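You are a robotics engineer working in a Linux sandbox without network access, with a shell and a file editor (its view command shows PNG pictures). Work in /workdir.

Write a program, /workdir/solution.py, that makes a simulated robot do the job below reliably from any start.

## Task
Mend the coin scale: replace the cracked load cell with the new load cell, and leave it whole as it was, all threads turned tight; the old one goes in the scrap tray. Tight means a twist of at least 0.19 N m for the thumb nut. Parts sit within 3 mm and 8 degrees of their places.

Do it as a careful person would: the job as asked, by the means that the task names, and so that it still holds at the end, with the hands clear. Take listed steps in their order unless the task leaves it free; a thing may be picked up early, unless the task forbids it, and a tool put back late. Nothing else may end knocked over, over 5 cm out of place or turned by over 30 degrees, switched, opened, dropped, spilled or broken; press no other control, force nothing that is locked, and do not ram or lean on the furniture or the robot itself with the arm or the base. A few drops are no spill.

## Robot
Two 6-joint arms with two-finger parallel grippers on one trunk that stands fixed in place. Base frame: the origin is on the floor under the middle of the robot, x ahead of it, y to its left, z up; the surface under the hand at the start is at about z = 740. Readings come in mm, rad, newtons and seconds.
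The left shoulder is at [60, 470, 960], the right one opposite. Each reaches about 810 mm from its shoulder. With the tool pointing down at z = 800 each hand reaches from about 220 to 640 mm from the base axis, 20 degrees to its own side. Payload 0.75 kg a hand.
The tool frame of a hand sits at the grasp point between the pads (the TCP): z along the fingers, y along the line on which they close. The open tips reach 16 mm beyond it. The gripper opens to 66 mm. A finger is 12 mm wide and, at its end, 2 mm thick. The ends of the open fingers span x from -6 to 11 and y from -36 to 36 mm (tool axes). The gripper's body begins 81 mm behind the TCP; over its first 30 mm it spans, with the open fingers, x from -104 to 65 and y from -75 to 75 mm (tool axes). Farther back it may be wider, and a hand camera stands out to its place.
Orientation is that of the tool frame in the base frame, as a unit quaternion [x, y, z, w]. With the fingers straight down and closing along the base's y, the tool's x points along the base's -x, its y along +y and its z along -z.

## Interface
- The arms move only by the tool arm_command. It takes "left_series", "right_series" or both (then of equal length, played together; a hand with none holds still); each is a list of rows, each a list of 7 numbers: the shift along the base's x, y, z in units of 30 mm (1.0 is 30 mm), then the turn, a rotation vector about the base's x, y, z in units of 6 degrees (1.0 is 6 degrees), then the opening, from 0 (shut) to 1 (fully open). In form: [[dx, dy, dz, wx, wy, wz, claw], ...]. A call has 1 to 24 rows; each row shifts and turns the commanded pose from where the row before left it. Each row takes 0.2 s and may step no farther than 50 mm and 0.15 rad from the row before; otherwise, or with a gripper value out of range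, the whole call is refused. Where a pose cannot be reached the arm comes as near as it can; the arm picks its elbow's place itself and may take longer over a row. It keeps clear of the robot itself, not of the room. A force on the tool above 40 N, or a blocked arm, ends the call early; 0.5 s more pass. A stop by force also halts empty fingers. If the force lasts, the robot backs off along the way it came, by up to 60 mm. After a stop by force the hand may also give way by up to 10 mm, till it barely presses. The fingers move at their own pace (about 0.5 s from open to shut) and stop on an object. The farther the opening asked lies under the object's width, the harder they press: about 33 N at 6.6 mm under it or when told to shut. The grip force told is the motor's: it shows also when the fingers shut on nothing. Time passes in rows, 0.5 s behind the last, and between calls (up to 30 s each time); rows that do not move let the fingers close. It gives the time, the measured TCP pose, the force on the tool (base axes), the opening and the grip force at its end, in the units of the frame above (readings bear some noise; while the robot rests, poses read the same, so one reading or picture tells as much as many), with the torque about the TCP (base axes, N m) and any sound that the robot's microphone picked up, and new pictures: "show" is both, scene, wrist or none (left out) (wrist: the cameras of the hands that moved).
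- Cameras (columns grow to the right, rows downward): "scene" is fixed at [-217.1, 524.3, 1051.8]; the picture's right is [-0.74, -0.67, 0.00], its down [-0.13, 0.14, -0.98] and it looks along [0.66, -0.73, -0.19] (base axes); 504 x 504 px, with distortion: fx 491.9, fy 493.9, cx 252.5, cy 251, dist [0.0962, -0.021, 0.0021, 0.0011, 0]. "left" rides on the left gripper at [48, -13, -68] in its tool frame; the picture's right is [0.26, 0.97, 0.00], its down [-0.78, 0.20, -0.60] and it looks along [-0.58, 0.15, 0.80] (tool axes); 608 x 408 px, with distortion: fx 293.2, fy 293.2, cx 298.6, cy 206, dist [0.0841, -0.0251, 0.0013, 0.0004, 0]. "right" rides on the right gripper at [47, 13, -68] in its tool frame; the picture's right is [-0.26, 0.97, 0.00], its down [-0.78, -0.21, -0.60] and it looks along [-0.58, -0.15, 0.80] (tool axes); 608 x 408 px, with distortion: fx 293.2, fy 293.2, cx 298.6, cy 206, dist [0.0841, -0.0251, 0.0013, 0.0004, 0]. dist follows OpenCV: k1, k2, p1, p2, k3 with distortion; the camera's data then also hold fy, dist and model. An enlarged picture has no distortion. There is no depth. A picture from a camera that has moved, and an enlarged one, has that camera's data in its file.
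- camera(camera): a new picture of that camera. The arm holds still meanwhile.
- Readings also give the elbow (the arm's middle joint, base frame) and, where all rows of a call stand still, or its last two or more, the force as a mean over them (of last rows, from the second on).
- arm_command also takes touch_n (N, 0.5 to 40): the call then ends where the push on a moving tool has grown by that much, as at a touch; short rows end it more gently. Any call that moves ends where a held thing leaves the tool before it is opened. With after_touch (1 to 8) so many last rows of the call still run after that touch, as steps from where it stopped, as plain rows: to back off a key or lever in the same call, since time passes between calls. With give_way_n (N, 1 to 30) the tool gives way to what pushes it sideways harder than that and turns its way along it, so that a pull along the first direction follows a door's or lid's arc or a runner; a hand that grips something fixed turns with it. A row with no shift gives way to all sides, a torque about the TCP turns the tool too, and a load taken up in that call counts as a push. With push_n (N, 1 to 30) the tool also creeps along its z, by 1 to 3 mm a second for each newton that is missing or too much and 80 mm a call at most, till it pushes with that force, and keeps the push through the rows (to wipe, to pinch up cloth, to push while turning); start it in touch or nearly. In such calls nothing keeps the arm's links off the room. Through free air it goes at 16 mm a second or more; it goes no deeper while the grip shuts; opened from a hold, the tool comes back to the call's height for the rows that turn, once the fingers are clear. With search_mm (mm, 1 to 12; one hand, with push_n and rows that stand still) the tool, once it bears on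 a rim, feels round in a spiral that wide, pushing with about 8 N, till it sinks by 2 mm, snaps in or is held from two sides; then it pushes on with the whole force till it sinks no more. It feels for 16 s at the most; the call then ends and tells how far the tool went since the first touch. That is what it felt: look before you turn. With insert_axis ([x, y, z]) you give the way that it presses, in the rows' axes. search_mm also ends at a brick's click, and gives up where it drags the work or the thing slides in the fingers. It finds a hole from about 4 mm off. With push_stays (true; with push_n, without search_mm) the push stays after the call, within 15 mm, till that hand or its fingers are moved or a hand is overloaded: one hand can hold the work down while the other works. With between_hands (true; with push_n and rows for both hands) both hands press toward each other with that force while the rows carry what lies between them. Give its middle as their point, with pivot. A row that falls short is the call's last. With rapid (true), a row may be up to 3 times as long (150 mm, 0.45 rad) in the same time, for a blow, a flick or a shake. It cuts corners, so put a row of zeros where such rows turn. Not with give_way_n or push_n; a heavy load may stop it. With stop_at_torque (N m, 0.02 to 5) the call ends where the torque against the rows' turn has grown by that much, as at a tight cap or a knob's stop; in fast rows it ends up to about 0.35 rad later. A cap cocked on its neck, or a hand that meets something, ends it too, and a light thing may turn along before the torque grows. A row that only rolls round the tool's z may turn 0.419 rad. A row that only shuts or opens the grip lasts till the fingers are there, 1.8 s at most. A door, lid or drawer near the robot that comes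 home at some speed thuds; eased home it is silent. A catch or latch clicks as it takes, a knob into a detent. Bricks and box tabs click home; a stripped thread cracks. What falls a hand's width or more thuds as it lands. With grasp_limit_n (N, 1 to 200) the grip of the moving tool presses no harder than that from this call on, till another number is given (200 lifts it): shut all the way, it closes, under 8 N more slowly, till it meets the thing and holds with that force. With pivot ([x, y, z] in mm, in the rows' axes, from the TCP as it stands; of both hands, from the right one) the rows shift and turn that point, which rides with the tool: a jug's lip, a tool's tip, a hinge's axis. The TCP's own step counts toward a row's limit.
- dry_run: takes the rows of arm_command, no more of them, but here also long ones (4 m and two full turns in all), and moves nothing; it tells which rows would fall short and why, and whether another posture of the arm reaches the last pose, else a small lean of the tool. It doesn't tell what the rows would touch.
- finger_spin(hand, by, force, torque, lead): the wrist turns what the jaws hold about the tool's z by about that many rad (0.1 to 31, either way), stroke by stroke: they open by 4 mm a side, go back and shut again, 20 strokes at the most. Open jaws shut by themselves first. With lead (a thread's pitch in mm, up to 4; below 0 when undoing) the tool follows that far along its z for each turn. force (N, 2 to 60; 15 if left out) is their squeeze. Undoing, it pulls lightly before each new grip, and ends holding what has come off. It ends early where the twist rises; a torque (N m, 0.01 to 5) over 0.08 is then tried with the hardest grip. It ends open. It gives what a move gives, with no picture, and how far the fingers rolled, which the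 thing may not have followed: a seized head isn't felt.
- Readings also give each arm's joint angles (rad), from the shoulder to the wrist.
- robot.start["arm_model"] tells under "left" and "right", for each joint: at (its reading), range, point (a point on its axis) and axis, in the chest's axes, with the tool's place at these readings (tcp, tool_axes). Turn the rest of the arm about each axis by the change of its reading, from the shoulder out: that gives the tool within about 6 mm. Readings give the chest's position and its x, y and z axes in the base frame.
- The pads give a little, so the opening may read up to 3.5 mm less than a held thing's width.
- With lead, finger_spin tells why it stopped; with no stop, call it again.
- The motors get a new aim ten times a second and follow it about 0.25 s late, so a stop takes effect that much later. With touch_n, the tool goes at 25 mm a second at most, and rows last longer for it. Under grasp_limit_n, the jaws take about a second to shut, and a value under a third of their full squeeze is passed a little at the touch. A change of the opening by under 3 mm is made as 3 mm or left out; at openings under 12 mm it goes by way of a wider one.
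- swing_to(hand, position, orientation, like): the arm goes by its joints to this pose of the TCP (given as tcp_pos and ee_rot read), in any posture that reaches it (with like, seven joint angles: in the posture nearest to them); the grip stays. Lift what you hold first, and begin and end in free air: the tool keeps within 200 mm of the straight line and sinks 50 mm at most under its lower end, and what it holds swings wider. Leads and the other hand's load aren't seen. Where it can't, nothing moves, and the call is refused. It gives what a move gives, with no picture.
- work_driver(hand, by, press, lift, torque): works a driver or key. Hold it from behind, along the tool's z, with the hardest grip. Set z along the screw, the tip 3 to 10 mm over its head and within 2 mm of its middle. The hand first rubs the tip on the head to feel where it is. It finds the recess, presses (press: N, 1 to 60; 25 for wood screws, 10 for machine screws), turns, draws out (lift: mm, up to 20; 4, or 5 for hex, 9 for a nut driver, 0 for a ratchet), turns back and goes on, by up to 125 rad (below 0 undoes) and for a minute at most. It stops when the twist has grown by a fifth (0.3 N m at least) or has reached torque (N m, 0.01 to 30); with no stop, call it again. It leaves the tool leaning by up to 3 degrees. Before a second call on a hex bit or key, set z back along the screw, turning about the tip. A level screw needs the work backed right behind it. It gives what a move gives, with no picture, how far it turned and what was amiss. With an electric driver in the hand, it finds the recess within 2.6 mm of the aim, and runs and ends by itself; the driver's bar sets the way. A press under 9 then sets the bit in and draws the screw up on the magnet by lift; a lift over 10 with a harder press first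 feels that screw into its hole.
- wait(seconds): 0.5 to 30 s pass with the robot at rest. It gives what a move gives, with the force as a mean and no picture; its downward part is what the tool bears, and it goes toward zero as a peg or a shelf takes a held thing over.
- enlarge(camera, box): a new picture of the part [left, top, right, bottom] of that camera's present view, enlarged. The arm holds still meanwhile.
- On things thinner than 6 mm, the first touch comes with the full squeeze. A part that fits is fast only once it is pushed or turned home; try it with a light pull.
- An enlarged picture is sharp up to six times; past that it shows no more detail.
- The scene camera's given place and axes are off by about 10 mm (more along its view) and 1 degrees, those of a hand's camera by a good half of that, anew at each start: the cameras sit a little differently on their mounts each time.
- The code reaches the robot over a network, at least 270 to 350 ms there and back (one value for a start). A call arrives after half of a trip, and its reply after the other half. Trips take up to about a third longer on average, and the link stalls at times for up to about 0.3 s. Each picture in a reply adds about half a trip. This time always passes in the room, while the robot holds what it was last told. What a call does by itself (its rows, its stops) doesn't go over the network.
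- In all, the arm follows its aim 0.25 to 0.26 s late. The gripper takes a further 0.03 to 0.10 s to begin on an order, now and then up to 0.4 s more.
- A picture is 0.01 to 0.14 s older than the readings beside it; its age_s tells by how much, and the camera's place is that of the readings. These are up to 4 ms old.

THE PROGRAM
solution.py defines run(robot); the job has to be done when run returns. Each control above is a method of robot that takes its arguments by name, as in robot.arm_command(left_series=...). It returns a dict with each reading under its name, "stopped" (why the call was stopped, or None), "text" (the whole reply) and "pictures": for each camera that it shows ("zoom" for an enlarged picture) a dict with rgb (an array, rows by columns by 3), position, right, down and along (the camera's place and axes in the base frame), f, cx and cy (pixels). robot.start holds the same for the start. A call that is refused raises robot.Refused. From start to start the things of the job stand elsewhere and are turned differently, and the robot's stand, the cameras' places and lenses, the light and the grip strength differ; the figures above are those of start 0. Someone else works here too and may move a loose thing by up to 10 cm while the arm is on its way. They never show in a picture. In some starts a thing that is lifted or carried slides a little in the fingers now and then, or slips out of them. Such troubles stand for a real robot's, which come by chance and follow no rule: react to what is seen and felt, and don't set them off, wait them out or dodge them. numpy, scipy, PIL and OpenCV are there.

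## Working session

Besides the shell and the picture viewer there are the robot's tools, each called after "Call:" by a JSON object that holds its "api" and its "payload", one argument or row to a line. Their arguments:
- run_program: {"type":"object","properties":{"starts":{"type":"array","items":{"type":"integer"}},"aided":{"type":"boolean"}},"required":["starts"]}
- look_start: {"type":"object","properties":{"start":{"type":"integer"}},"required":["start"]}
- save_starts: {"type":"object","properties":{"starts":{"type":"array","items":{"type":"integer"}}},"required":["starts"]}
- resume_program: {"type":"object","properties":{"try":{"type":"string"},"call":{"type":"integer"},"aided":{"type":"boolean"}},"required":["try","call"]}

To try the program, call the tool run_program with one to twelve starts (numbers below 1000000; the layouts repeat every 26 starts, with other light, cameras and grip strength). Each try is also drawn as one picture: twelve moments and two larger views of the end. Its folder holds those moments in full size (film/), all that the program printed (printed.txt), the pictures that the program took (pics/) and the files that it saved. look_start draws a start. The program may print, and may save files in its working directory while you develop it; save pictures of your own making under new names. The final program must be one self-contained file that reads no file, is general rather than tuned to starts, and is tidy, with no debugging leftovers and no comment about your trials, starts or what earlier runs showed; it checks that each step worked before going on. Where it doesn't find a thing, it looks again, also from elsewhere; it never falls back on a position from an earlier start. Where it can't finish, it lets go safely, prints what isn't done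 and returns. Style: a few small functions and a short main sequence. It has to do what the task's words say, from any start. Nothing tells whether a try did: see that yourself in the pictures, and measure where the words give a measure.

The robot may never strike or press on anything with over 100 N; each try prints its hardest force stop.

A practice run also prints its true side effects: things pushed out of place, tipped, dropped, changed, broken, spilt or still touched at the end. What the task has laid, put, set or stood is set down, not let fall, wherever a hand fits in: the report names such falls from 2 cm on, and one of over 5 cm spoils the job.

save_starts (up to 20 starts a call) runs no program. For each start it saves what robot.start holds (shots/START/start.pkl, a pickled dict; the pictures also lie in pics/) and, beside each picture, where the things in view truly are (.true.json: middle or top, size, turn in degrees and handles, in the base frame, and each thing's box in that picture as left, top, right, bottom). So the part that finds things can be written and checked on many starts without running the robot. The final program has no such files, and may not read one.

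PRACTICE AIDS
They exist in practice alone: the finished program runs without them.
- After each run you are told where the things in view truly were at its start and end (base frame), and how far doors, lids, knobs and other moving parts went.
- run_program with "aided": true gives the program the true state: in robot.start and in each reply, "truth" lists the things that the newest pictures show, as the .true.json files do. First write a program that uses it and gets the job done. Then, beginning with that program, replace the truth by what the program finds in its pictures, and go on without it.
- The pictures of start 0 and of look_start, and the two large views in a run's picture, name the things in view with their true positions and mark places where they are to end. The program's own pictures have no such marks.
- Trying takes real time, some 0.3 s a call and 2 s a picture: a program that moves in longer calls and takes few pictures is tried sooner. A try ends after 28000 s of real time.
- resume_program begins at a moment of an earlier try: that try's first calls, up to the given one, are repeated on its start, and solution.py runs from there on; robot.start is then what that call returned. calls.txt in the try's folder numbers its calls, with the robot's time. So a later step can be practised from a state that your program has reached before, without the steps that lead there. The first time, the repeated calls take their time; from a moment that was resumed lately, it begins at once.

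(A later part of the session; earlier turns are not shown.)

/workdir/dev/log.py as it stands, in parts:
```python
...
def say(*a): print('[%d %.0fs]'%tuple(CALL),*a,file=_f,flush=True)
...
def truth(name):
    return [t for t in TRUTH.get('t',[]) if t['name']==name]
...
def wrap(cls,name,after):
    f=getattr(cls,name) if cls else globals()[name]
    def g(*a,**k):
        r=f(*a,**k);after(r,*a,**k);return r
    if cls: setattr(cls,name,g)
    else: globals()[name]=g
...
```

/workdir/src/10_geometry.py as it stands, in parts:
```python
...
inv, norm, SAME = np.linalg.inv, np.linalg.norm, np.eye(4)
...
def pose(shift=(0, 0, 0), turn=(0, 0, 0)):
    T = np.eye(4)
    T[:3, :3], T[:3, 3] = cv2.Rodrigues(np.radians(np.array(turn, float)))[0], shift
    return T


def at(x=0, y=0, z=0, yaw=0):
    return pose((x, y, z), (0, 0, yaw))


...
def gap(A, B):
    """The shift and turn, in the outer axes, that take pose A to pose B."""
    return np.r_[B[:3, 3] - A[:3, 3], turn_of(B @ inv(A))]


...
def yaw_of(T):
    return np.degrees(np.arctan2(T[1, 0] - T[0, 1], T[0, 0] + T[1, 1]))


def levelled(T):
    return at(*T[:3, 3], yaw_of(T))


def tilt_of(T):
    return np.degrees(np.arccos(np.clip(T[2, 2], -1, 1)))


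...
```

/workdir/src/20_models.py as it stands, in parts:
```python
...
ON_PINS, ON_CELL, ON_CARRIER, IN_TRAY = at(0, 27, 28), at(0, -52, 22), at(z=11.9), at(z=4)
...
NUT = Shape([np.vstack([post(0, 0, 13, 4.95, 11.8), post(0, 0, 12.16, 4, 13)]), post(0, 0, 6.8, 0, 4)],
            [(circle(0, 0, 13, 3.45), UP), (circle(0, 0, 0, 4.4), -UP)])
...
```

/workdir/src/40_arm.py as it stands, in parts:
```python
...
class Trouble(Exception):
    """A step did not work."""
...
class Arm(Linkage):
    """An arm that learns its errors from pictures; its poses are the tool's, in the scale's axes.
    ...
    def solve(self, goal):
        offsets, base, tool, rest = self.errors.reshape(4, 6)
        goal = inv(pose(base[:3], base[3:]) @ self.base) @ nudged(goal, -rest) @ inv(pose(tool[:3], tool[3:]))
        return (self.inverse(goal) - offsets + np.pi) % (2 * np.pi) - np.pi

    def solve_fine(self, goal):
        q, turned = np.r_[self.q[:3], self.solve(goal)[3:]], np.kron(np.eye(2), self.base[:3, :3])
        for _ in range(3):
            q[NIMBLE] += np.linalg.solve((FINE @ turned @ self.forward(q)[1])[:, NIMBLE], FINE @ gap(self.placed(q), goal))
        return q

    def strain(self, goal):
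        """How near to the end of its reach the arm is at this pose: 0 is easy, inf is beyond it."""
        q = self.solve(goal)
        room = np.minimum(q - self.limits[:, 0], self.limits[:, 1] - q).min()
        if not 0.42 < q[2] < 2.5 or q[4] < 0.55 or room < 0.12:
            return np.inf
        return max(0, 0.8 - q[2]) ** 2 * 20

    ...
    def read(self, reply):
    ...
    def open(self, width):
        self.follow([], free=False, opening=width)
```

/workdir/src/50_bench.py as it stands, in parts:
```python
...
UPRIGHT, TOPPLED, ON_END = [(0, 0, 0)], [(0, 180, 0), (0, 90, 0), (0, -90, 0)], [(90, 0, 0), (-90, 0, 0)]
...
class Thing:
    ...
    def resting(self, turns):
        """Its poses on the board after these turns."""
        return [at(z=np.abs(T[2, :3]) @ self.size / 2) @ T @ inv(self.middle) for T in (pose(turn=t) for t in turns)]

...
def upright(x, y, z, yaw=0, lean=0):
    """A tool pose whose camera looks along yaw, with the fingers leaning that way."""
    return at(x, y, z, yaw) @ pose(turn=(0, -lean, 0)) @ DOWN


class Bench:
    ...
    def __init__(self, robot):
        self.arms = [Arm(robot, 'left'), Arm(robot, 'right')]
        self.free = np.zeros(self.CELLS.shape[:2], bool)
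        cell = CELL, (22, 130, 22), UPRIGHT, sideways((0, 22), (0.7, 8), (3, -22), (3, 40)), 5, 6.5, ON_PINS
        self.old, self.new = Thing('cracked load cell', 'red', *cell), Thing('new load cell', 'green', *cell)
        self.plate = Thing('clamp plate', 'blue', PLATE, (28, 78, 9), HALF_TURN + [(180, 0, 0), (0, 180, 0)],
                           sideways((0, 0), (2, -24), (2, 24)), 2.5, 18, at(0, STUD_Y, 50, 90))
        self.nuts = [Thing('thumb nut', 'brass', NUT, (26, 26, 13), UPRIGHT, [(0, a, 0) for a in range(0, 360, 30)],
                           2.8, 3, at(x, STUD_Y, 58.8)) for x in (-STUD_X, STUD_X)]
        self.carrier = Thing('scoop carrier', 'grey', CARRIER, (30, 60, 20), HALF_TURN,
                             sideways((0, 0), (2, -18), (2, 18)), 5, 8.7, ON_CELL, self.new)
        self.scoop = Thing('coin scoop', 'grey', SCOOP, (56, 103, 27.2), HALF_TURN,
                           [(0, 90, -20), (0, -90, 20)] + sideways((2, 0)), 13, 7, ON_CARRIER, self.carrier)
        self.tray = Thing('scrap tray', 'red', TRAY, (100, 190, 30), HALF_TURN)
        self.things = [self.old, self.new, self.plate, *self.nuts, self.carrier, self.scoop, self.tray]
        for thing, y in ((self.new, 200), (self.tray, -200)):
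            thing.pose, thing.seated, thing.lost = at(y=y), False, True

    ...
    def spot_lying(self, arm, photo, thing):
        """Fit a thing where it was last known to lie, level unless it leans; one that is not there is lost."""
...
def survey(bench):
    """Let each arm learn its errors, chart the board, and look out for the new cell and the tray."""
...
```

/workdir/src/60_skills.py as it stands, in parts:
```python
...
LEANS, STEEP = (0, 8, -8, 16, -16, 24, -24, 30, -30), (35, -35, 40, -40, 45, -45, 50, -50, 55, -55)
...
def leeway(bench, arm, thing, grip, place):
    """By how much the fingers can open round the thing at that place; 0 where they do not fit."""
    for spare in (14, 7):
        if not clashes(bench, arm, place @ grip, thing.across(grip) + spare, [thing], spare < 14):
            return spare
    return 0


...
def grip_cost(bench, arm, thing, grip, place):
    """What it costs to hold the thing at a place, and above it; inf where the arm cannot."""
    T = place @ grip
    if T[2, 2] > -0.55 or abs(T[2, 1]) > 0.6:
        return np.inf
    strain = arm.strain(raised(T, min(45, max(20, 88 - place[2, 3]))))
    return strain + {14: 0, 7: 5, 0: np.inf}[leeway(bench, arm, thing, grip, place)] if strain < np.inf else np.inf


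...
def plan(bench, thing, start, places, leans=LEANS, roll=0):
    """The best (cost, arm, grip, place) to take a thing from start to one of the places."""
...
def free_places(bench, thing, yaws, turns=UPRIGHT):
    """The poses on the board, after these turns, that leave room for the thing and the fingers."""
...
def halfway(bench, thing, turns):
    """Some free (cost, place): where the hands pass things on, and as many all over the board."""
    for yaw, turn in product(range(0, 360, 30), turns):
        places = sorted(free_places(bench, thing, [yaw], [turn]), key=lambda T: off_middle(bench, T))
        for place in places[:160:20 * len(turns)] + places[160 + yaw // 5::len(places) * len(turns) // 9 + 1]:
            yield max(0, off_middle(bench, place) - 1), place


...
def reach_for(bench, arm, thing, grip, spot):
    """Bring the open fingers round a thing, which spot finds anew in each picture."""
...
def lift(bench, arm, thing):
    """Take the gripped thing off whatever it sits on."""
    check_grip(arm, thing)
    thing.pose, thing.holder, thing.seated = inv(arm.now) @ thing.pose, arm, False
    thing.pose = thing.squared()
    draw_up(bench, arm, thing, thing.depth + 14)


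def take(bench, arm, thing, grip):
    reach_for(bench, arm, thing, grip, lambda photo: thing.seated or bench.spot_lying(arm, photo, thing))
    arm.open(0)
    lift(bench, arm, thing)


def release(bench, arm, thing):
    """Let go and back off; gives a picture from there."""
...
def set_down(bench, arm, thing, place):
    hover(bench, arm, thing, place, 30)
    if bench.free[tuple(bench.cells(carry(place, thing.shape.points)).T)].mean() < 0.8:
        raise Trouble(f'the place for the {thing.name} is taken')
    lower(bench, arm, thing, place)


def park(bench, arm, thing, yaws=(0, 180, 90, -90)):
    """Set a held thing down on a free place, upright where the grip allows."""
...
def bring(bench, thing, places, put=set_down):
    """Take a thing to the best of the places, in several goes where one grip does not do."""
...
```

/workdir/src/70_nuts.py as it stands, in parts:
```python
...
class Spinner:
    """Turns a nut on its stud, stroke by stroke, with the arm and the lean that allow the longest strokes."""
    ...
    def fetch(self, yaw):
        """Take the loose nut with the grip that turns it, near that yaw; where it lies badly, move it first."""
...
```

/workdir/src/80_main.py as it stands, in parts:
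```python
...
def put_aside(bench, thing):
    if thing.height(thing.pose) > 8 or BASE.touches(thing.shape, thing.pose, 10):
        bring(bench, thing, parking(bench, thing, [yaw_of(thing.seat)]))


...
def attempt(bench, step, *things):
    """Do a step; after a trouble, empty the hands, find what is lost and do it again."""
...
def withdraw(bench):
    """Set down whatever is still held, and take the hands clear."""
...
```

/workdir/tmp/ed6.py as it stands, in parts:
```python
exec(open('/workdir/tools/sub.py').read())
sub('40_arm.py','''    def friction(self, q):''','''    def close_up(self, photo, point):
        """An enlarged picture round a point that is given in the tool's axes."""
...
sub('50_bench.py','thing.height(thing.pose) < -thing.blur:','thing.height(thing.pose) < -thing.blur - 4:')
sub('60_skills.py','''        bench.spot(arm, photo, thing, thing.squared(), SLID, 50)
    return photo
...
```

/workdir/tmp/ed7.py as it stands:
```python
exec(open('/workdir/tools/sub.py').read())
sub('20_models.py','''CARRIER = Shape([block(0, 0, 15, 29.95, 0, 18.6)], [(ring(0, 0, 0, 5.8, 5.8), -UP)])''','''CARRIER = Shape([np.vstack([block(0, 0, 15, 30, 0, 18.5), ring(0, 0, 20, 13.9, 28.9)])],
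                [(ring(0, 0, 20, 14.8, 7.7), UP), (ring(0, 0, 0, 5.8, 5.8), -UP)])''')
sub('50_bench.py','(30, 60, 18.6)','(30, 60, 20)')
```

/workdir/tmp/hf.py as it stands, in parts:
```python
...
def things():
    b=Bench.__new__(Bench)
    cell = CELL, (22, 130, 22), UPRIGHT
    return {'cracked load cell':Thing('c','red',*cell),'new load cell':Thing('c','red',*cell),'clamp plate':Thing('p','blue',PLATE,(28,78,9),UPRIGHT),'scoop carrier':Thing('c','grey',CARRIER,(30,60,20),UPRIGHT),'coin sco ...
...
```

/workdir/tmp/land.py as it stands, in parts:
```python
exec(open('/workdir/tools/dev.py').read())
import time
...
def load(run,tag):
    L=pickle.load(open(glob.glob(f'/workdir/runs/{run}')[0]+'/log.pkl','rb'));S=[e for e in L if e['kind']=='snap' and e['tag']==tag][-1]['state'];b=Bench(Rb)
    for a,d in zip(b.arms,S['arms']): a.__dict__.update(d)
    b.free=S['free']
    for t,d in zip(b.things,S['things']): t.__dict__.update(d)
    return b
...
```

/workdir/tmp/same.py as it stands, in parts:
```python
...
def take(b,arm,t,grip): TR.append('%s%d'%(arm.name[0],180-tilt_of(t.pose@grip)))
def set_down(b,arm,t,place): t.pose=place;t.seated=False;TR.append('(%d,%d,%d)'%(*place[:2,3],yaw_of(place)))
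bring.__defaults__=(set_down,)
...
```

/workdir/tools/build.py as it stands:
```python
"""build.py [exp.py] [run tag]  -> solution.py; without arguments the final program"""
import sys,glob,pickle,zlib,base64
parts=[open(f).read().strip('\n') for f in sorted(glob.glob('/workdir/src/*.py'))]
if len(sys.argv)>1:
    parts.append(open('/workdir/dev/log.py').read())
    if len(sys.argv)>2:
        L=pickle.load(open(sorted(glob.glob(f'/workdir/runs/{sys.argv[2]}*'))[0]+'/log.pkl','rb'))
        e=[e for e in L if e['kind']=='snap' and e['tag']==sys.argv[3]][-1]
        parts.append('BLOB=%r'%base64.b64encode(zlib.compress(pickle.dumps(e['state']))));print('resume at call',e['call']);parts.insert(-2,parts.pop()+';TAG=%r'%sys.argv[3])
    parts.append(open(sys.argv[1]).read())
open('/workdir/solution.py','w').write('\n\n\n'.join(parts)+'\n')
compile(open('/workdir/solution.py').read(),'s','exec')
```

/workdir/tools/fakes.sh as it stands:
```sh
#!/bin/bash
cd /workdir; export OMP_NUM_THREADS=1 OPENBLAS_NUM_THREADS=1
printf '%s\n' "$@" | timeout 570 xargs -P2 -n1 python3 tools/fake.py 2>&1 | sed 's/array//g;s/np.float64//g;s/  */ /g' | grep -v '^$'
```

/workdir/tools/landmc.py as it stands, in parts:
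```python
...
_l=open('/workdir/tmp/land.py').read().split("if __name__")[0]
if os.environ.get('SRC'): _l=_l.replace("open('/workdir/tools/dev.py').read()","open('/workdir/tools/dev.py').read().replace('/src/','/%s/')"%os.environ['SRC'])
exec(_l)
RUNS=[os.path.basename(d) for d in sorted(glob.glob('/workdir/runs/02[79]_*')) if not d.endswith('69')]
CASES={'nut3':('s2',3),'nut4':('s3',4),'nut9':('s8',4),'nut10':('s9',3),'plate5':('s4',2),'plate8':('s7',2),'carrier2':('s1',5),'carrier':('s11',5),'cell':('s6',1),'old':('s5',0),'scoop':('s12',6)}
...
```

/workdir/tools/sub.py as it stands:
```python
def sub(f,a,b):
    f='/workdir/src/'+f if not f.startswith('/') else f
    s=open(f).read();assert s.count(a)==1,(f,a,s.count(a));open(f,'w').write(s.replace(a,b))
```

```bash
cd /workdir && export OMP_NUM_THREADS=1 OPENBLAS_NUM_THREADS=1
cat > tmp/j1.sh <<'E'
ONLY=3nut9:1,10nut9:1 python3 tools/landmc.py 1 12 nut9:1
ONLY=15nut9:0,21nut3:0,21carrier:0,29carrier:0 python3 tools/landmc.py 4 40 nut9:0 nut3:0 carrier:0
ONLY=1plate5:0,12plate5:0,26plate5:0,31plate5:0,52plate5:0,53plate5:0 python3 tools/landmc.py 3 60 plate5:0
E
(bash tmp/j1.sh > tmp/m1.txt 2>&1 &  timeout 1100 python3 tools/landmc.py 5 4 carrier:1 carrier:2 scoop:1 cell:1 cell:2 nut3:1 > tmp/m2.txt 2>&1; wait); cat tmp/m1.txt tmp/m2.txt | cut -c1-150
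```

```text
Still running in the background as job /tmp/bash_jobs.1000/649cf8b69037 (pid 15042).
```

```bash
cd /workdir; cat tmp/m1.txt tmp/m2.txt | cut -c1-150
```

```text
3 nut9:1 NOGRIP 85 [451, -36] [91, 42, 7] 0  55s
10 nut9:1 ok 67 [445, -40] [44, 25, 22] 0 r24 (-132,56) r50 (-8,-322) r39 (-132,56) l0 (44,152) l14 84s
15 nut9:0 ok 71 [516, -123] [54, 59, 22] 115 r16 (-148,56) l16 (-60,152) r19 48s
21 nut3:0 NOGRIP 68 [449, -14] [39, 36, 22] -26  54s
21 carrier:0 NOGRIP 85 [451, -36] [-44, -219, 10] -169  39s
29 carrier:0 ok 64 [451, 31] [53, 29, 26] 167 l17 (-140,-88) r16 (0,-24) 30s
1 plate5:0 ok 76 [465, -20] [36, 30, 20] 115 r24 (-132,8) l0 (-4,200) 54s
12 plate5:0 ok 73 [450, 39] [56, 38, 20] 144 l17 (-140,96) l0 (-124,136) 48s
26 plate5:0 NOGRIP 77 [448, -13] [-15, 162, 4] 179  52s
31 plate5:0 ok 71 [516, -123] [-42, 130, 4] -81 l10 (-132,120) r0 (-4,-272) 35s
52 plate5:0 ok 68 [449, -14] [31, 34, 20] 88 r24 (-132,16) l0 (-4,272) 48s
53 plate5:0 ok 71 [516, -123] [18, 8, 20] 54 r10 (-132,120) r0 (-4,-272) 36s
0 carrier:1 ok 67 [445, -40] [-144, -85, 10] 0 r35 (28,-338) r35 (-140,-16) r7 (0,-24) 33s
0 carrier:2 ok 68 [449, -14] [-8, -59, 31] 94 r39 (-153,47) l35 (-124,-8) r7 (0,-24) 32s
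0 scoop:1 ok 77 [448, -13] [54, -104, 30] 0 r0 (4,-264) r35 (-132,-37) l39 (-132,32) r0 (0,-25) 37s
0 cell:1 ok 81 [464, 13] [31, 21, 27] 0 l35 (-114,45) l35 (-60,280) l0 (0,27) 19s
0 cell:2 ok 86 [462, -71] [-4, 230, 11] 152 l35 (-108,61) l54 (-132,24) r16 (0,27) 28s
0 nut3:1 ok 80 [495, -117] [-48, 166, 7] 0  0s
1 carrier:1 ok 78 [475, -30] [-31, -305, 10] 0 r35 (0,-312) r35 (-124,-56) r7 (1,-24) 32s
1 carrier:2 ok 79 [499, 74] [-24, -36, 31] 177 r35 (-116,-14) r35 (-132,-96) l24 (0,-24) 27s
1 scoop:1 ok 84 [464, -71] [-146, -52, 14] 0 r35 (-79,225) l39 (-132,88) r0 (0,-24) 19s
1 cell:1 ok 83 [452, -11] [39, 30, 27] 0 r35 (-132,-11) l39 (-132,-8) l16 (0,27) 21s
1 cell:2 ok 88 [455, -61] [2, 222, 11] 126 l35 (-153,113) r39 (-156,0) r16 (0,27) 28s
1 nut3:1 ok 79 [499, 74] [17, 204, 7] 0  0s
2 carrier:1 ok 67 [445, -40] [-131, -48, 10] 0 l35 (-51,245) l35 (-124,-56) r7 (0,-24) 34s
2 carrier:2 ok 79 [499, 74] [2, 144, 15] -51 l35 (-132,-94) r35 (-132,-96) l24 (0,-24) 27s
2 scoop:1 ok 82 [507, -140] [-119, -66, 14] 0 r35 (-141,-27) r39 (-132,120) r0 (0,-24) 16s
2 cell:1 ok 72 [466, -69] [-43, 104, 27] 0 l35 (-148,107) r54 (-108,104) r16 (0,27) 26s
2 cell:2 ok 75 [457, -15] [-41, 175, 11] -76 l35 (-129,97) r39 (-140,-48) l16 (0,27) 16s
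2 nut3:1 ok 84 [464, -71] [-97, 162, 7] 0  0s
3 carrier:1 ok 64 [451, 31] [-11, 154, 10] 0 l7 (-140,-88) r35 (-132,-51) r39 (-12,-184) r24 (0,-24) 55s
3 carrier:2 ok 67 [445, -40] [-136, -40, 15] -130 r45 (-166,-80) r45 (-140,-64) r7 (0,-24) 33s
3 scoop:1 ok 70 [465, -18] [5, -91, 30] 0 r35 (-135,41) l39 (-132,40) r0 (0,-24) 19s
3 cell:1 ok 73 [450, 39] [54, 84, 27] 0 l35 (-126,73) l39 (-140,24) l0 (0,27) 20s
3 cell:2 ok 77 [448, -13] [-83, 211, 11] -67 l35 (-138,34) l35 (-44,280) l16 (0,27) 19s
3 nut3:1 ok 73 [450, 39] [-63, 159, 7] 0  0s
```

```bash
cd /workdir && cat > exp/e15.py <<'E'
MAXT,MAXS=9,1100
NT=[0]
class Cut(Exception): pass
_tr0=Trouble.__init__
def _tr1(s,*a):
    _tr0(s,*a);NT[0]+=1
    if NT[0]>=MAXT: raise Cut('too many troubles')
Trouble.__init__=_tr1
_fo=Arm.follow
def _fo1(arm,*a,**k):
    if CALL[1]>MAXS: raise Cut('time')
    return _fo(arm,*a,**k)
Arm.follow=_fo1
def note(tag,t):
    s='%s %ds pose %s up %s truth %s'%(tag,CALL[1],(t.pose@t.middle)[:3,3].round(),t.pose[2,:3].round(2),[(k['centre'],k.get('tilt')) for k in truth(t.name) if k['centre'][2]<800])
    say('NOTE',s);print(s,flush=True)
def _sd(r,bench,arm,thing,place): note('  down %s want %s'%(arm.name[0],(place@thing.middle)[:3,3].round()),thing)
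wrap(None,'set_down',_sd);bring.__defaults__=(set_down,)
def askew(roll):
    def step(bench,t):
        cost,arm,grip,place=plan(bench,t,t.pose,list(halfway(bench,t,UPRIGHT+TOPPLED)),(16,24,-16,-24),roll)
        if cost==np.inf: return print('no askew plan')
        print('ASKEW',t.name,roll,arm.name,'up %.0f'%t.pose[2,2]);take(bench,arm,t,grip);print('  held width',arm.width);set_down(bench,arm,t,place)
    return step
def overturn(bench,t):
    for _ in range(2):
        if t.pose[2,2]<-0.7: return
        places=[p for p in halfway(bench,t,TOPPLED[:1])]
        if t.pose[2,2]>0.7: places=[(e+plan(bench,t,P,places[::7],STEEP)[0],P) for e,P in halfway(bench,t,ON_END)]
        cost,arm,grip,place=plan(bench,t,t.pose,places,LEANS+STEEP)
        if cost==np.inf: return print('no overturn plan')
        print('OVERTURN',arm.name,'tilts %d %d'%(180-tilt_of(t.pose@grip),180-tilt_of(place@grip)));take(bench,arm,t,grip);set_down(bench,arm,t,place)
def recover(bench,t):
    print('RECOVER');s=Spinner(bench,t);s.fetch(s.middle+s.span/2);note('fetched',t);park(bench,s.arm,t,s.middle+np.array([0,-60,60]))
def clear(bench,t): bring(bench,t,[p for p in halfway(bench,t,UPRIGHT)])
@harness
def run(robot):
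    k=int(robot.start['left_tcp_pos'][0]*10);bench=Bench(robot);survey(bench);nut=bench.nuts[1]
    try:
        attempt(bench,put_aside,bench.scoop);attempt(bench,put_aside,bench.carrier);attempt(bench,unscrew,nut)
        attempt(bench,askew((14,-14)[k%2]),nut)
        if k%3: attempt(bench,clear,bench.new)
        attempt(bench,overturn,nut)
        attempt(bench,askew((7,-7,14,-14)[k//2%4]),nut)
        nut.lost=True;attempt(bench,recover,nut)
        attempt(bench,askew((14,-14)[k//8%2]),bench.carrier)
    except (Cut,Trouble) as e: print('cut',e)
    withdraw(bench)
E
python3 tools/build.py exp/e15.py && sed -n 1,200p tools/fake.py | cut -c1-220
```

```text
"""fake.py START... : runs solution.py against a kinematic stand-in with stubbed vision (logic check only)
EV=slipK (K-th lift), move ; REST=index into UPRIGHT+TOPPLED+ON_END"""
import sys,os,pickle,glob,json,types,numpy as np
os.makedirs('/workdir/tmp/fake',exist_ok=True);os.chdir('/workdir/tmp/fake')
exec(compile(open('/workdir/solution.py').read(),'solution.py','exec'))
EV=os.environ.get('EV','');rng=np.random.default_rng(int(os.environ.get('SEED',0)));ALL=UPRIGHT+TOPPLED+ON_END
class Refused(Exception): pass
def overlap(p,o,m): return (p.min(0)<o.max(0)+m).all() and (o.min(0)<p.max(0)+m).all()
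GAPS=[];LAST=[time.time()]
def flat(t,P):
    old=t.pose;t.pose=P;M=P@t.middle;M=nudged(M,np.r_[0,0,0,t.slant(2)]);t.pose=old
    h=t.size[2]/2 if abs(M[2,2])>0.9 else t.size[0]/2 if t.shape is NUT else np.abs(M[2,:3])@t.size/2
    return M@inv(t.middle),M[2,3]-h
def ik(a,T):
    x,y,z=carry(T,(0,0,-a.hand))-a.shoulder[:3,3];A,B=a.upper,a.fore;c=(x*x+y*y+z*z-A*A-B*B)/(2*A*B)
    if c>1: print('UNREACHABLE',CALL[0])
    bend=np.arccos(min(c,1));yaw,pitch=np.arctan2(y,x),np.arctan2(np.hypot(x,y),z)-np.arctan2(B*np.sin(bend),A+B*np.cos(bend))
    M=(at(yaw=np.degrees(yaw))@pose(turn=(0,np.degrees(pitch+bend),0))).T@T
    return np.array([yaw,pitch,bend,np.arctan2(M[1,2],M[0,2]),np.arccos(M[2,2]),np.arctan2(M[2,1],-M[2,0])])
class Fake:
    hit=None
    Refused=Refused
    def __init__(s,n):
        s.start=pickle.load(open(f'/workdir/shots/{n}/start.pkl','rb'));s.r={k:v for k,v in s.start.items() if k!='pictures'};T={}
        for f in glob.glob(f'/workdir/shots/{n}/pics/*.true.json'):
            for t in json.load(open(f))['things']: T[t['name']]=t
        s.o=np.r_[T['coin scale base']['centre'][:2],749];s.b=Bench(s);t=T['new load cell']
        s.b.new.pose=at(*(np.array(t['centre'])-s.o)[:2],0,t['yaw']+90);s.b.tray.pose=at(-115,-250);s.b.new.lost=s.b.tray.lost=False;s.b.carrier.under=s.b.scoop.under=None;s.b.carrier.mount=s.b.carrier.pose;s.b.scoop.mou
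        s.turns={};s.cmd={};s.lifts=0
        for a in s.b.arms: a.base=at(*-s.o);s.cmd[a.name]=nudged(a.aim,rng.normal(0,[1.5,1.5,2,.3,.3,.4])-[0,0,3,0,0,0]);a.w=66;a.g=1+rng.normal(0,0.2,6);a.dg=1+rng.normal(0,0.08,6)
        for t in s.b.nuts: t.turns=0;t.on=True
    def floor(s,t,P):
        if norm(gap(t.seat,P)[:2])<5: return t.seat[2,3]+(0 if t not in s.b.nuts else min(t.turns,6))
        return 4 if norm(gap(s.b.tray.pose,P@t.middle)[:2])<40 else 0
    def somewhere(s,t,xy,rest):
        for k in range(999):
            P=at(*(xy+rng.normal(0,15+k/3,2)),0,rng.uniform(0,360))@t.resting([rest])[0];pts=carry(P,t.shape.points)
            if pts[:,0].min()>-185 and pts[:,0].max()<90 and not any(sh.holds(carry(inv(Q),pts),float(os.environ.get('GAP',12))) for sh,Q in s.b.obstacles([t])): return P
    def arm_command(s,stop_at_torque=None,rapid=False,touch_n=None,**kw):
        stop=None;GAPS.append(time.time()-LAST[0]);LAST[0]=time.time()
        for a in s.b.arms:
            rows=kw.get(a.name+'_series')
            if rows is None: continue
            assert 1<=len(rows)<=24
            noise=np.r_[rng.normal(0,0.5,3),0,0,0];jn=rng.normal(0,SCATTER);Fz=1.0
            for r in rows:
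                r=np.array(r);k=3 if rapid else 1;s.r['clock']+=0.2
                assert norm(r[:3])*30<=50*k and norm(r[3:6])*6<=8.594*k and 0<=r[6]<=1,r
                s.cmd[a.name]=nudged(s.cmd[a.name],np.r_[r[:3]*30,r[3:6]*6]);aim=ik(a,nudged(s.cmd[a.name],noise))+jn;lev=a.forward(aim)[1][2]
                c=aim-DROOP*lev*a.dg;band=(PLAY+DRAG*abs(lev))*a.g;before=a.now;a.q=np.clip(a.q,c-band,c+band)
                if (a.q<a.limits[:,0]).any() or (a.q>a.limits[:,1]).any(): print('LIMIT',a.name,a.q,s.r['clock']);sys.exit()
                want=r[6]*66;held=s.b.load(a)
                if held and want>held[0].width:
                    t=held[0];t.holder=None;P,low=flat(t,a.now@t.pose);f=s.floor(t,P)
                    if low-f>3: print('FALL',t.name,low-f)
                    t.pose=raised(P,f-low);held=[]
                    if t in s.b.nuts and f>50: t.pose[:2,3]=t.seat[:2,3]
                if not held and want<a.w:
                    for t in sorted(s.b.things[:-1],key=lambda t:-t.size[0]):
                        G=inv(t.pose)@a.now;p=carry(G,[(0,0,12),(0,0,15)]);w=t.across(G)
                        if not t.holder and want<w<a.w and t.shape.holds(p,1): t.pose,t.holder,t.width=inv(G),a,w;t.pose=t.squared();held=[t];t.z0=a.now[2,3];t.up=False;break
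                a.w=held[0].width-0.6 if held else want
                for t in held:
                    P=a.now@t.pose
                    if t in s.b.nuts and norm(gap(t.seat,P)[:2])<5 and P[2,3]<67.5:
                        d=yaw_of(a.now@inv(before))/360;t.turns=min(6.0,t.turns+d)
                        if d<0 and stop_at_torque and t.turns<-stop_at_torque/3: stop='torque';t.turns-=d
                    f=s.floor(t,P);low=flat(t,P)[1]
                    if low<f or (t in s.b.nuts and t.turns<5.9): a.q=ik(a,inv(a.base)@raised(a.now,f-low));Fz=2+f-low
                    if not t.up and a.now[2,3]>t.z0+14:
                        t.up=True;s.lifts+=1
                        if f'slip{s.lifts},' in EV+',':
                            P=a.now@t.pose;t.holder=None;t.pose=s.somewhere(t,P[:2,3],ALL[int(os.environ.get('REST',0))]);a.w=0;stop='slipped';print('SLIP',t.name,t.pose[:2,3].round())
                if os.environ.get('HIT'):
                    pts=carry(a.now,np.vstack([fingers(round(max(a.w,1))).points,PALM.points]+[carry(t.pose,t.shape.points[norm(t.shape.points[:,:2],axis=1)>5]) for t in held]))
                    for nm,sh,Q in [('base',BASE,SAME),('behind',BEHIND,SAME)]+[(t.name,t.shape,t.pose) for t in s.b.lying()]:
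                        if (nm=='behind' or overlap(pts,carry(Q,sh.points),0)) and sh.holds(carry(inv(Q),pts),-2.0) and s.hit!=(nm,CALL[0]): s.hit=nm,CALL[0];print('HIT',nm,CALL[0],[t.name for t in held])
                    if over_ground(pts).min()<-3: print('HIT ground',CALL[0])
                if stop:
                    s.cmd[a.name]=a.forward(a.q+0.85*DROOP*lev+rng.normal(0,UPSET*0.7))[0];break
            s.r[a.name+'_contact_force']=[0,0,Fz]
            T=a.forward(a.q)[0];s.r[a.name+'_tcp_pos']=T[:3,3];s.r[a.name+'_ee_rot']=Rotation.from_matrix(T[:3,:3]).as_quat()
            q=np.zeros(7);q[JOINTS]=(a.q-KINK+rng.normal(0,0.0005,6))*np.where(np.array(AXES)==2,-a.side,1);s.r[a.name+'_joint angles']=q;s.r[a.name+'_gripper_width']=a.w
        s.r['clock']+=0.85
        if 'move' in EV and not hasattr(s,'moved') and s.lifts>=6 and any(norm(gap(a.now,s.b.new.pose)[:3])<150 for a in s.b.arms):
            s.moved=1;s.b.new.pose=s.somewhere(s.b.new,s.b.new.pose[:2,3]+rng.normal(0,50,2),ALL[0]);print('MOVED',s6(s.b.new.pose).round())
        return dict(s.r,stopped=stop,text='')
    def camera(s,camera): s.r['clock']+=0.9;return dict(s.r,pictures={camera:None},text='')
class Photo:
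    def __init__(s,p): pass
def twin(t): return F.b.things[B[0].things.index(t)]
def true(t): return t.holder.now@t.pose if t.holder else t.pose
def spot(b,arm,photo,t,guess,spread,reach=0):
    P=true(twin(t));P=inv(arm.now)@P if t.holder else P
    if t.shape is NUT: P=P@at(yaw=yaw_of(inv(P)@guess))
    ok=norm(gap(P,guess)[:3])<3+3*max(spread[:3]) and norm(gap(P,guess)[3:])<25
    if ok: t.pose=P
    say('  spot',t.name,ok);return ok
def discover(t,sights,spot,radius,turns=0):
    P=true(twin(t));ok=norm(P[:2,3]-spot)<radius
    if ok: t.pose=P@at(yaw=np.degrees(np.arctan2(-P[2,0],P[2,1]))) if t.shape is NUT else P
    say('  discover',t.name,ok);return ok
B=[None]
def chart(b,arm,photo): b.free[2:-4,2:-2]=True
def calibrate_camera(arm): arm.mount=np.eye(4);return True
def find_scale(b,arm): B[0]=b;arm.base=at(*-F.o);return True
Arm.close_up=lambda *a:None
Bench.spot,Bench.chart,Bench.sight_scale=spot,chart,lambda *a:True
for n in map(int,sys.argv[1:]):
    rng=np.random.default_rng(n+100*int(os.environ.get('SEED',0)));_f=open(f'log_{n}.txt','w');F=Fake(n);t0=time.time();run(F)
    good=all(norm(gap(t.seat,true(t))[:3+3*(t.shape is not NUT)])<4 for t in F.b.things[1:-1]) and in_tray(F.b,F.b.old)
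    print(n,'OK' if good else [(t.name.split()[-1],true(t)[:3,3].round(),round(yaw_of(true(t)))) for t in F.b.things],'%.0fs'%F.r['clock'],'calls',CALL[0],'cpu %.0f max %.0f'%(time.time()-t0,max(GAPS)),[round(t.turns,2) 
```

```bash
cd /workdir && HIT=1 tools/fakes.sh 0 13 | cut -c1-170 | head -70
```

```text
 down l want [-124. 80. 14.] 85s pose [-123. 80. 14.] up [0. 0. 1.] truth []
 down r want [ -4. -176. 14.] 92s pose [ -4. -178. 14.] up [-0. -0. 1.] truth []
 down l want [ -4. 152. 10.] 106s pose [ -1. 151. 10.] up [ 0. -0. 1.] truth []
 down r want [ -4. -272. 10.] 117s pose [ -3. -272. 10.] up [0. 0. 1.] truth []
 down l want [-52. 144. 6.] 196s pose [-53. 145. 6.] up [-0. -0. 1.] truth []
ASKEW thumb nut 14 left up 1
 held width 25.4
 down l want [-132. -16. 6.] 222s pose [-133. -16. 6.] up [-0. 0. 1.] truth []
 down l want [ -4. 144. 6.] 305s pose [ -5. 144. 6.] up [-0. 0. 1.] truth []
 down l want [-108. 168. 11.] 249s pose [-107. 167. 11.] up [-0. -0. 1.] truth []
ASKEW thumb nut 14 left up 1
 held width 25.4
 down l want [-108. -40. 6.] 333s pose [-109. -40. 6.] up [ 0. -0. 1.] truth []
 down l want [-140. 48. 11.] 356s pose [-140. 46. 11.] up [ 0. -0. 1.] truth []
no overturn plan
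ASKEW thumb nut 14 right up 1
 held width 25.4
 down r want [-148. -56. 6.] 385s pose [-151. -56. 6.] up [-0. 0. 1.] truth []
RECOVER
fetched 444s pose [ 0. 0. 15.] up [ 0.34 0. -0.94] truth []
 down l want [ -4. 144. 6.] 456s pose [ -3. 144. 6.] up [0. 0. 1.] truth []
ASKEW scoop carrier 14 right up 1
HIT ground 204
HIT ground 205
 held width 29.4
 down r want [-148. -64. 10.] 485s pose [-148. -64. 10.] up [ 0. -0. 1.] truth []
0 [('cell', ([ 0., 27., 28.]), 0), ('cell', ([-140., 46., 0.]), 0), ('plate', ([ 0., 72., 50.]), 90), ('nut', ([-28., 72., 59.]), 0), ('nut', ([ -3., 144., 0.]), -155), (
OVERTURN left tilts 50 48
Trouble: the left hand cannot get to its place.
OVERTURN left tilts 50 48
Trouble: the left hand cannot get to its place.
OVERTURN left tilts 50 48
Trouble: the left hand cannot get to its place.
OVERTURN left tilts 50 48
Trouble: the left hand cannot get to its place.
OVERTURN left tilts 50 48
Trouble: the left hand cannot get to its place.
OVERTURN left tilts 50 48
Trouble: the left hand cannot get to its place.
cut a step keeps failing
13 [('cell', ([ 0., 27., 28.]), 0), ('cell', ([-107., 167., -0.]), 90), ('plate', ([ 0., 72., 50.]), 90), ('nut', ([-28., 72., 59.]), 0), ('nut', ([-133., -16., -0.]), -8
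```

```bash
cd /workdir && grep -n "TROUBLE" tmp/fake/log_13.txt | head -2 | cut -c1-200; n=$(grep -n "TROUBLE" tmp/fake/log_13.txt | head -1 | cut -d: -f1); sed -n "$((n-12)),${n}p" tmp/fake/log_13.txt | sed 's/  */ /g' | cut -c1-170; echo; grep -E "^\[20[2-6] " tmp/fake/log_0.txt | sed 's/  */ /g' | cut -c1-170
```

```text
168:[130 271s] TROUBLE the left hand cannot get to its place ['attempt', 'attempt', 'overturn', 'take', 'reach_for', 'trim', '_tr1']
180:[141 286s] TROUBLE the left hand cannot get to its place ['attempt', 'attempt', 'overturn', 'take', 'reach_for', 'trim', '_tr1']
[119 249s] === snapshot s5
[119 249s] DONE 5 clear new load cell
[121 258s] move left 36 to [-137.34 -24.4 45.99] err [-0.49 1.72 -1.52 0.01 0.09 0.34] bend 0.62 F [0. 0. 1.] M [-0.01 0. 0.03] w 40.0 
[122 259s] spot thumb nut True
[123 260s] move left 2 to [-137.34 -24.4 34.99] err [ 0.37 -0.67 -0.3 0. 0.17 -0.1 ] bend 0.59 F [0. 0. 1.] M [-0.01 0. 0.03] w 40.0 
[124 261s] spot thumb nut True
[125 263s] move left 2 to [-137.34 -24.4 19.79] err [ 1.02 -3.02 5.84 -0.89 -0.01 -0.26] bend 0.58 F [0. 0. 1.] M [-0.01 0. 0.03] w 40.0 
[126 264s] move left 4 to [-137.34 -24.4 19.79] err [-0.08 -2.61 6.29 -0.46 0.19 -0.15] bend 0.57 F [0. 0. 1.] M [-0.01 0. 0.03] w 40.0 
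[127 266s] move left 4 to [-137.34 -24.4 19.79] err [ 0.8 -3.04 6.41 -0.64 -0.22 -0.08] bend 0.57 F [0. 0. 1.] M [-0.01 0. 0.03] w 40.0 
[128 267s] move left 4 to [-137.34 -24.4 19.79] err [ 0.1 -1.84 5.74 -0.9 -0.31 0.08] bend 0.59 F [0. 0. 1.] M [-0.01 0. 0.03] w 40.0 
[129 269s] move left 4 to [-137.34 -24.4 19.79] err [ 0.82 -2.83 4.66 -0.69 -0.31 -0.11] bend 0.58 F [0. 0. 1.] M [-0.01 0. 0.03] w 40.0 
[130 271s] move left 4 to [-137.34 -24.4 19.79] err [ 2.26 -1.58 7.09 -0.45 -0.5 -0.11] bend 0.58 F [0. 0. 1.] M [-0.01 0. 0.03] w 40.0 
[130 271s] TROUBLE the left hand cannot get to its place ['attempt', 'attempt', 'overturn', 'take', 'reach_for', 'trim', '_tr1']

[202 469s] spot scoop carrier True
[203 471s] move right 3 to [ 0.33 -268.07 25.47] err [ 0.83 -0.08 -0.57 0.14 -0.22 0.06] bend 1.17 F [0. 0. 1.] M [0. 0.04 0.02] w 44.0 
[204 472s] open right 0 -> 29.4 0.1 F [0. 0. 1.] M [0. 0.04 0.02] at [ 0.29 -268.78 25.25]
[205 474s] move right 6 to [ 0.29 -268.78 47.95] err [ 0.89 0.54 -1.57 0.01 -0.24 -0.35] bend 1.17 F [0. 0. 1.] M [0. 0.04 0.02] w 29.4 
[206 475s] spot scoop carrier True
```

```bash
cd /workdir && cat > tmp/lim.py <<'E'
import sys
sys.argv=['x','0']
exec(open('/workdir/tmp/land.py').read().split("if __name__")[0])
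b=load('027_start65','s8');a=b.arms[0];print(a.limits.T)
for dz in (0,45): print(a.solve(upright(-137.3,-24.4,19.8+dz,150,50)),a.solve(upright(-137.3,-24.4,19.8+dz,-30,-50)),a.solve(upright(-137.3,-24.4,19.8+dz,60,50)),a.solve(upright(-137.3,-24.4,19.8+dz,-120,-50)))
# room at the goals of all real moves
R=[]
for d in sorted(glob.glob('/workdir/runs/02[579]_*')):
    for e in pickle.load(open(d+'/log.pkl','rb')):
        if e['kind']=='move':
            q=e['goal'];R.append(np.minimum(q-a.limits[:,0],a.limits[:,1]-q))
R=np.array(R);print(len(R),R.min(0),np.percentile(R,0.5,axis=0))
E
OMP_NUM_THREADS=1 python3 tmp/lim.py
```

```text
[[-3.05 -1.62 -0.16 -3.05 -1.83 -3.05]
 [ 3.05  1.42  2.91  3.05  2.2   3.05]]
[-0.9   1.51  0.32 -0.33  2.11  2.77] [-0.9   1.51  0.32 -0.34  2.11 -0.38] [-1.25  1.39  0.6   0.63  1.76 -2.31] [-1.25  1.4   0.58  0.63  1.78  0.84]
[-0.9   1.44  0.32 -0.34  2.17  2.74] [-0.9   1.44  0.32 -0.35  2.18 -0.41] [-1.25  1.29  0.63  0.64  1.81 -2.27] [-1.25  1.3   0.61  0.64  1.83  0.87]
11126 [1.85 0.08 0.46 0.93 0.31 0.06] [1.99 0.13 0.5  2.19 0.49 0.2 ]
```

```bash
cd /workdir && python3 - <<'E'
exec(open('tools/sub.py').read())
sub('40_arm.py','''    def strain(self, goal):
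        """How near to the end of its reach the arm is at this pose: 0 is easy, inf is beyond it."""
        q = self.solve(goal)
        room = np.minimum(q - self.limits[:, 0], self.limits[:, 1] - q).min()
        if not 0.42 < q[2] < 2.5 or q[4] < 0.55 or room < 0.12:
''','''    def room(self, q):
        return np.minimum(q - self.limits[:, 0], self.limits[:, 1] - q).min()

    def strain(self, goal):
        """How near to the end of its reach the arm is at this pose: 0 is easy, inf is beyond it."""
        q = self.solve(goal)
        if not 0.42 < q[2] < 2.5 or q[4] < 0.55 or self.room(q) < 0.12:
''')
sub('60_skills.py','''    """What it costs to hold the thing at a place, and above it; inf where the arm cannot."""''','''    """What it costs to hold the thing at a place, and above it: more where that keeps failing, inf where it cannot be."""''')
sub('60_skills.py','''    return strain + {14: 0, 7: 5, 0: np.inf}[leeway(bench, arm, thing, grip, place)] if strain < np.inf else np.inf
''','''    if strain == np.inf or arm.room(arm.solve(T)) < 0.07:
        return np.inf
    failures = sum(norm(gap(T, tried)) < 12 for tried in bench.tried)
    return strain + 6 * (failures // 2) + {14: 0, 7: 5, 0: np.inf}[leeway(bench, arm, thing, grip, place)]
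''')
sub('60_skills.py','''def take(bench, arm, thing, grip):
    reach_for(bench, arm, thing, grip, lambda photo: thing.seated or bench.spot_lying(arm, photo, thing))
    arm.open(0)
    lift(bench, arm, thing)
''','''def take(bench, arm, thing, grip):
    bench.tried.append(thing.pose @ grip)
    reach_for(bench, arm, thing, grip, lambda photo: thing.seated or bench.spot_lying(arm, photo, thing))
    arm.open(0)
    lift(bench, arm, thing)
    bench.tried.clear()
''')
sub('50_bench.py','''        self.free = np.zeros(self.CELLS.shape[:2], bool)
''','''        self.free, self.tried = np.zeros(self.CELLS.shape[:2], bool), []
''')
E
sed -i 's/places\[::7\]/places[::3]/' exp/e15.py; awk 'length>124{print FILENAME": "FNR}' src/*.py; python3 tools/build.py exp/e15.py && HIT=1 tools/fakes.sh 0 13 | cut -c1-150 | grep -v "^ down"
```

```text
ASKEW thumb nut 14 left up 1
 held width 25.4
ASKEW thumb nut 14 left up 1
 held width 25.4
OVERTURN left tilts 40 56
HIT ground 134
OVERTURN left tilts 45 45
ASKEW thumb nut -14 left up -1
 held width 25.4
no overturn plan
ASKEW thumb nut 14 right up 1
 held width 25.4
RECOVER
fetched 444s pose [ 0. 0. 15.] up [ 0.34 0. -0.94] truth []
ASKEW scoop carrier 14 right up 1
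HIT ground 204
HIT ground 205
 held width 29.4
0 [('cell', ([ 0., 27., 28.]), 0), ('cell', ([-140., 46., 0.]), 0), ('plate', ([ 0., 72., 50.]), 90), ('nut', ([-28., 72., 59.]), 0), ('nut', ([ -3., 
RECOVER
fetched 492s pose [-0. 0. 14.] up [ 0. 0. -1.] truth []
ASKEW scoop carrier -14 left up 1
HIT ground 247
 held width 29.4
13 [('cell', ([ 0., 27., 28.]), 0), ('cell', ([-107., 167., -0.]), 90), ('plate', ([ 0., 72., 50.]), 90), ('nut', ([-28., 72., 59.]), 0), ('nut', ([ -
```

```bash
cd /workdir && export OMP_NUM_THREADS=1 OPENBLAS_NUM_THREADS=1
cat > tmp/same2.py <<'E'
import sys,os
sys.argv=['x','0']
_l=open('/workdir/tmp/land.py').read().split("if __name__")[0]
if os.environ.get('SRC'): _l=_l.replace("open('/workdir/tools/dev.py').read()","open('/workdir/tools/dev.py').read().replace('/src/','/%s/')"%os.environ['SRC'])
exec(_l)
RUNS=[os.path.basename(d) for d in sorted(glob.glob('/workdir/runs/02[79]_*')) if not d.endswith('69')]
TR=[]
def take(b,arm,t,grip): TR.append('%s%d'%(arm.name[0],180-tilt_of(t.pose@grip)))
def set_down(b,arm,t,place): t.pose=place;t.seated=False;TR.append('(%d,%d,%d)'%(*place[:2,3],yaw_of(place)))
bring.__defaults__=(set_down,)
for run in RUNS:
    for tag,i in (('s0',6),('s1',5),('s2',3),('s3',4),('s4',2),('s5',0),('s6',1),('s7',2),('s8',4),('s9',3),('s11',5),('s12',6)):
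        TR.clear();b=load(run,tag);t=b.things[i]
        if t.shape is NUT:
            s=Spinner(b,t);TR.append('%s %d %d %d'%(s.arm.name,s.lean,s.span,s.middle))
            if tag in('s8','s9'): s.fetch(s.middle+s.span/2);TR.append('%d'%yaw_of(t.pose))
        elif tag in('s0','s1','s4'): put_aside(b,t)
        elif tag=='s5': bring(b,t,[(0,levelled(b.tray.pose)@IN_TRAY@at(yaw=yaw)@r) for yaw,r in product((0,180),t.resting(UPRIGHT+TOPPLED))])
        else: bring(b,t,[(0,t.seat)])
        print(run[9:],tag,' '.join(TR),flush=True)
E
(SRC=old/src_k timeout 570 python3 tmp/same2.py > tmp/m1.txt 2>&1 &  timeout 570 python3 tmp/same2.py > tmp/m2.txt 2>&1; wait); wc -l tmp/m1.txt tmp/m2.txt; diff tmp/m1.txt tmp/m2.txt | head -30
```

```text
  276 tmp/m1.txt
  276 tmp/m2.txt
  552 total
```

```bash
cd /workdir && python3 - <<'E'
s=open('exp/e15.py').read()
s=s.replace("    for _ in range(2):\n        if t.pose[2,2]<-0.7","    for _ in range(3):\n        if t.pose[2,2]<-0.7")
s=s.replace("        if cost==np.inf: return print('no overturn plan')\n","""        if cost==np.inf and t.pose[2,2]>0.7:
            bring(bench,t,[(norm(P[:2,3]-(-60,250))/50,P) for P in free_places(bench,t,[0,90,180,270])]);continue
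        if cost==np.inf: return print('no overturn plan')
""")
open('exp/e15.py','w').write(s)
E
python3 tools/build.py exp/e15.py && tools/fakes.sh 0 6 | cut -c1-120 | grep -v "^ down"
```

```text
ASKEW thumb nut 14 left up 1
 held width 25.4
ASKEW thumb nut -14 left up 1
 held width 25.4
OVERTURN left tilts 40 50
OVERTURN left tilts 35 55
ASKEW thumb nut -14 left up -1
 held width 25.4
RECOVER
fetched 623s pose [ 2. 0. 17.] up [ 0.43 0. -0.9 ] truth []
ASKEW scoop carrier -14 right up 1
 held width 29.4
FALL scoop carrier 21.540169096426933
6 [('cell', ([ 0., 27., 28.]), 0), ('cell', ([-133., 64., 0.]), 0), ('plate', ([ 0., 72., 50.]), 90), ('nut', ([-28., 72
OVERTURN left tilts 40 50
OVERTURN left tilts 50 39
ASKEW thumb nut 14 left up -1
 held width 25.4
RECOVER
fetched 617s pose [ 0. 0. 15.] up [ 0.34 -0. -0.94] truth []
ASKEW scoop carrier 14 right up 1
 held width 29.4
0 [('cell', ([ 0., 27., 28.]), 0), ('cell', ([-140., 46., 0.]), 0), ('plate', ([ 0., 72., 50.]), 90), ('nut', ([-28., 72
```

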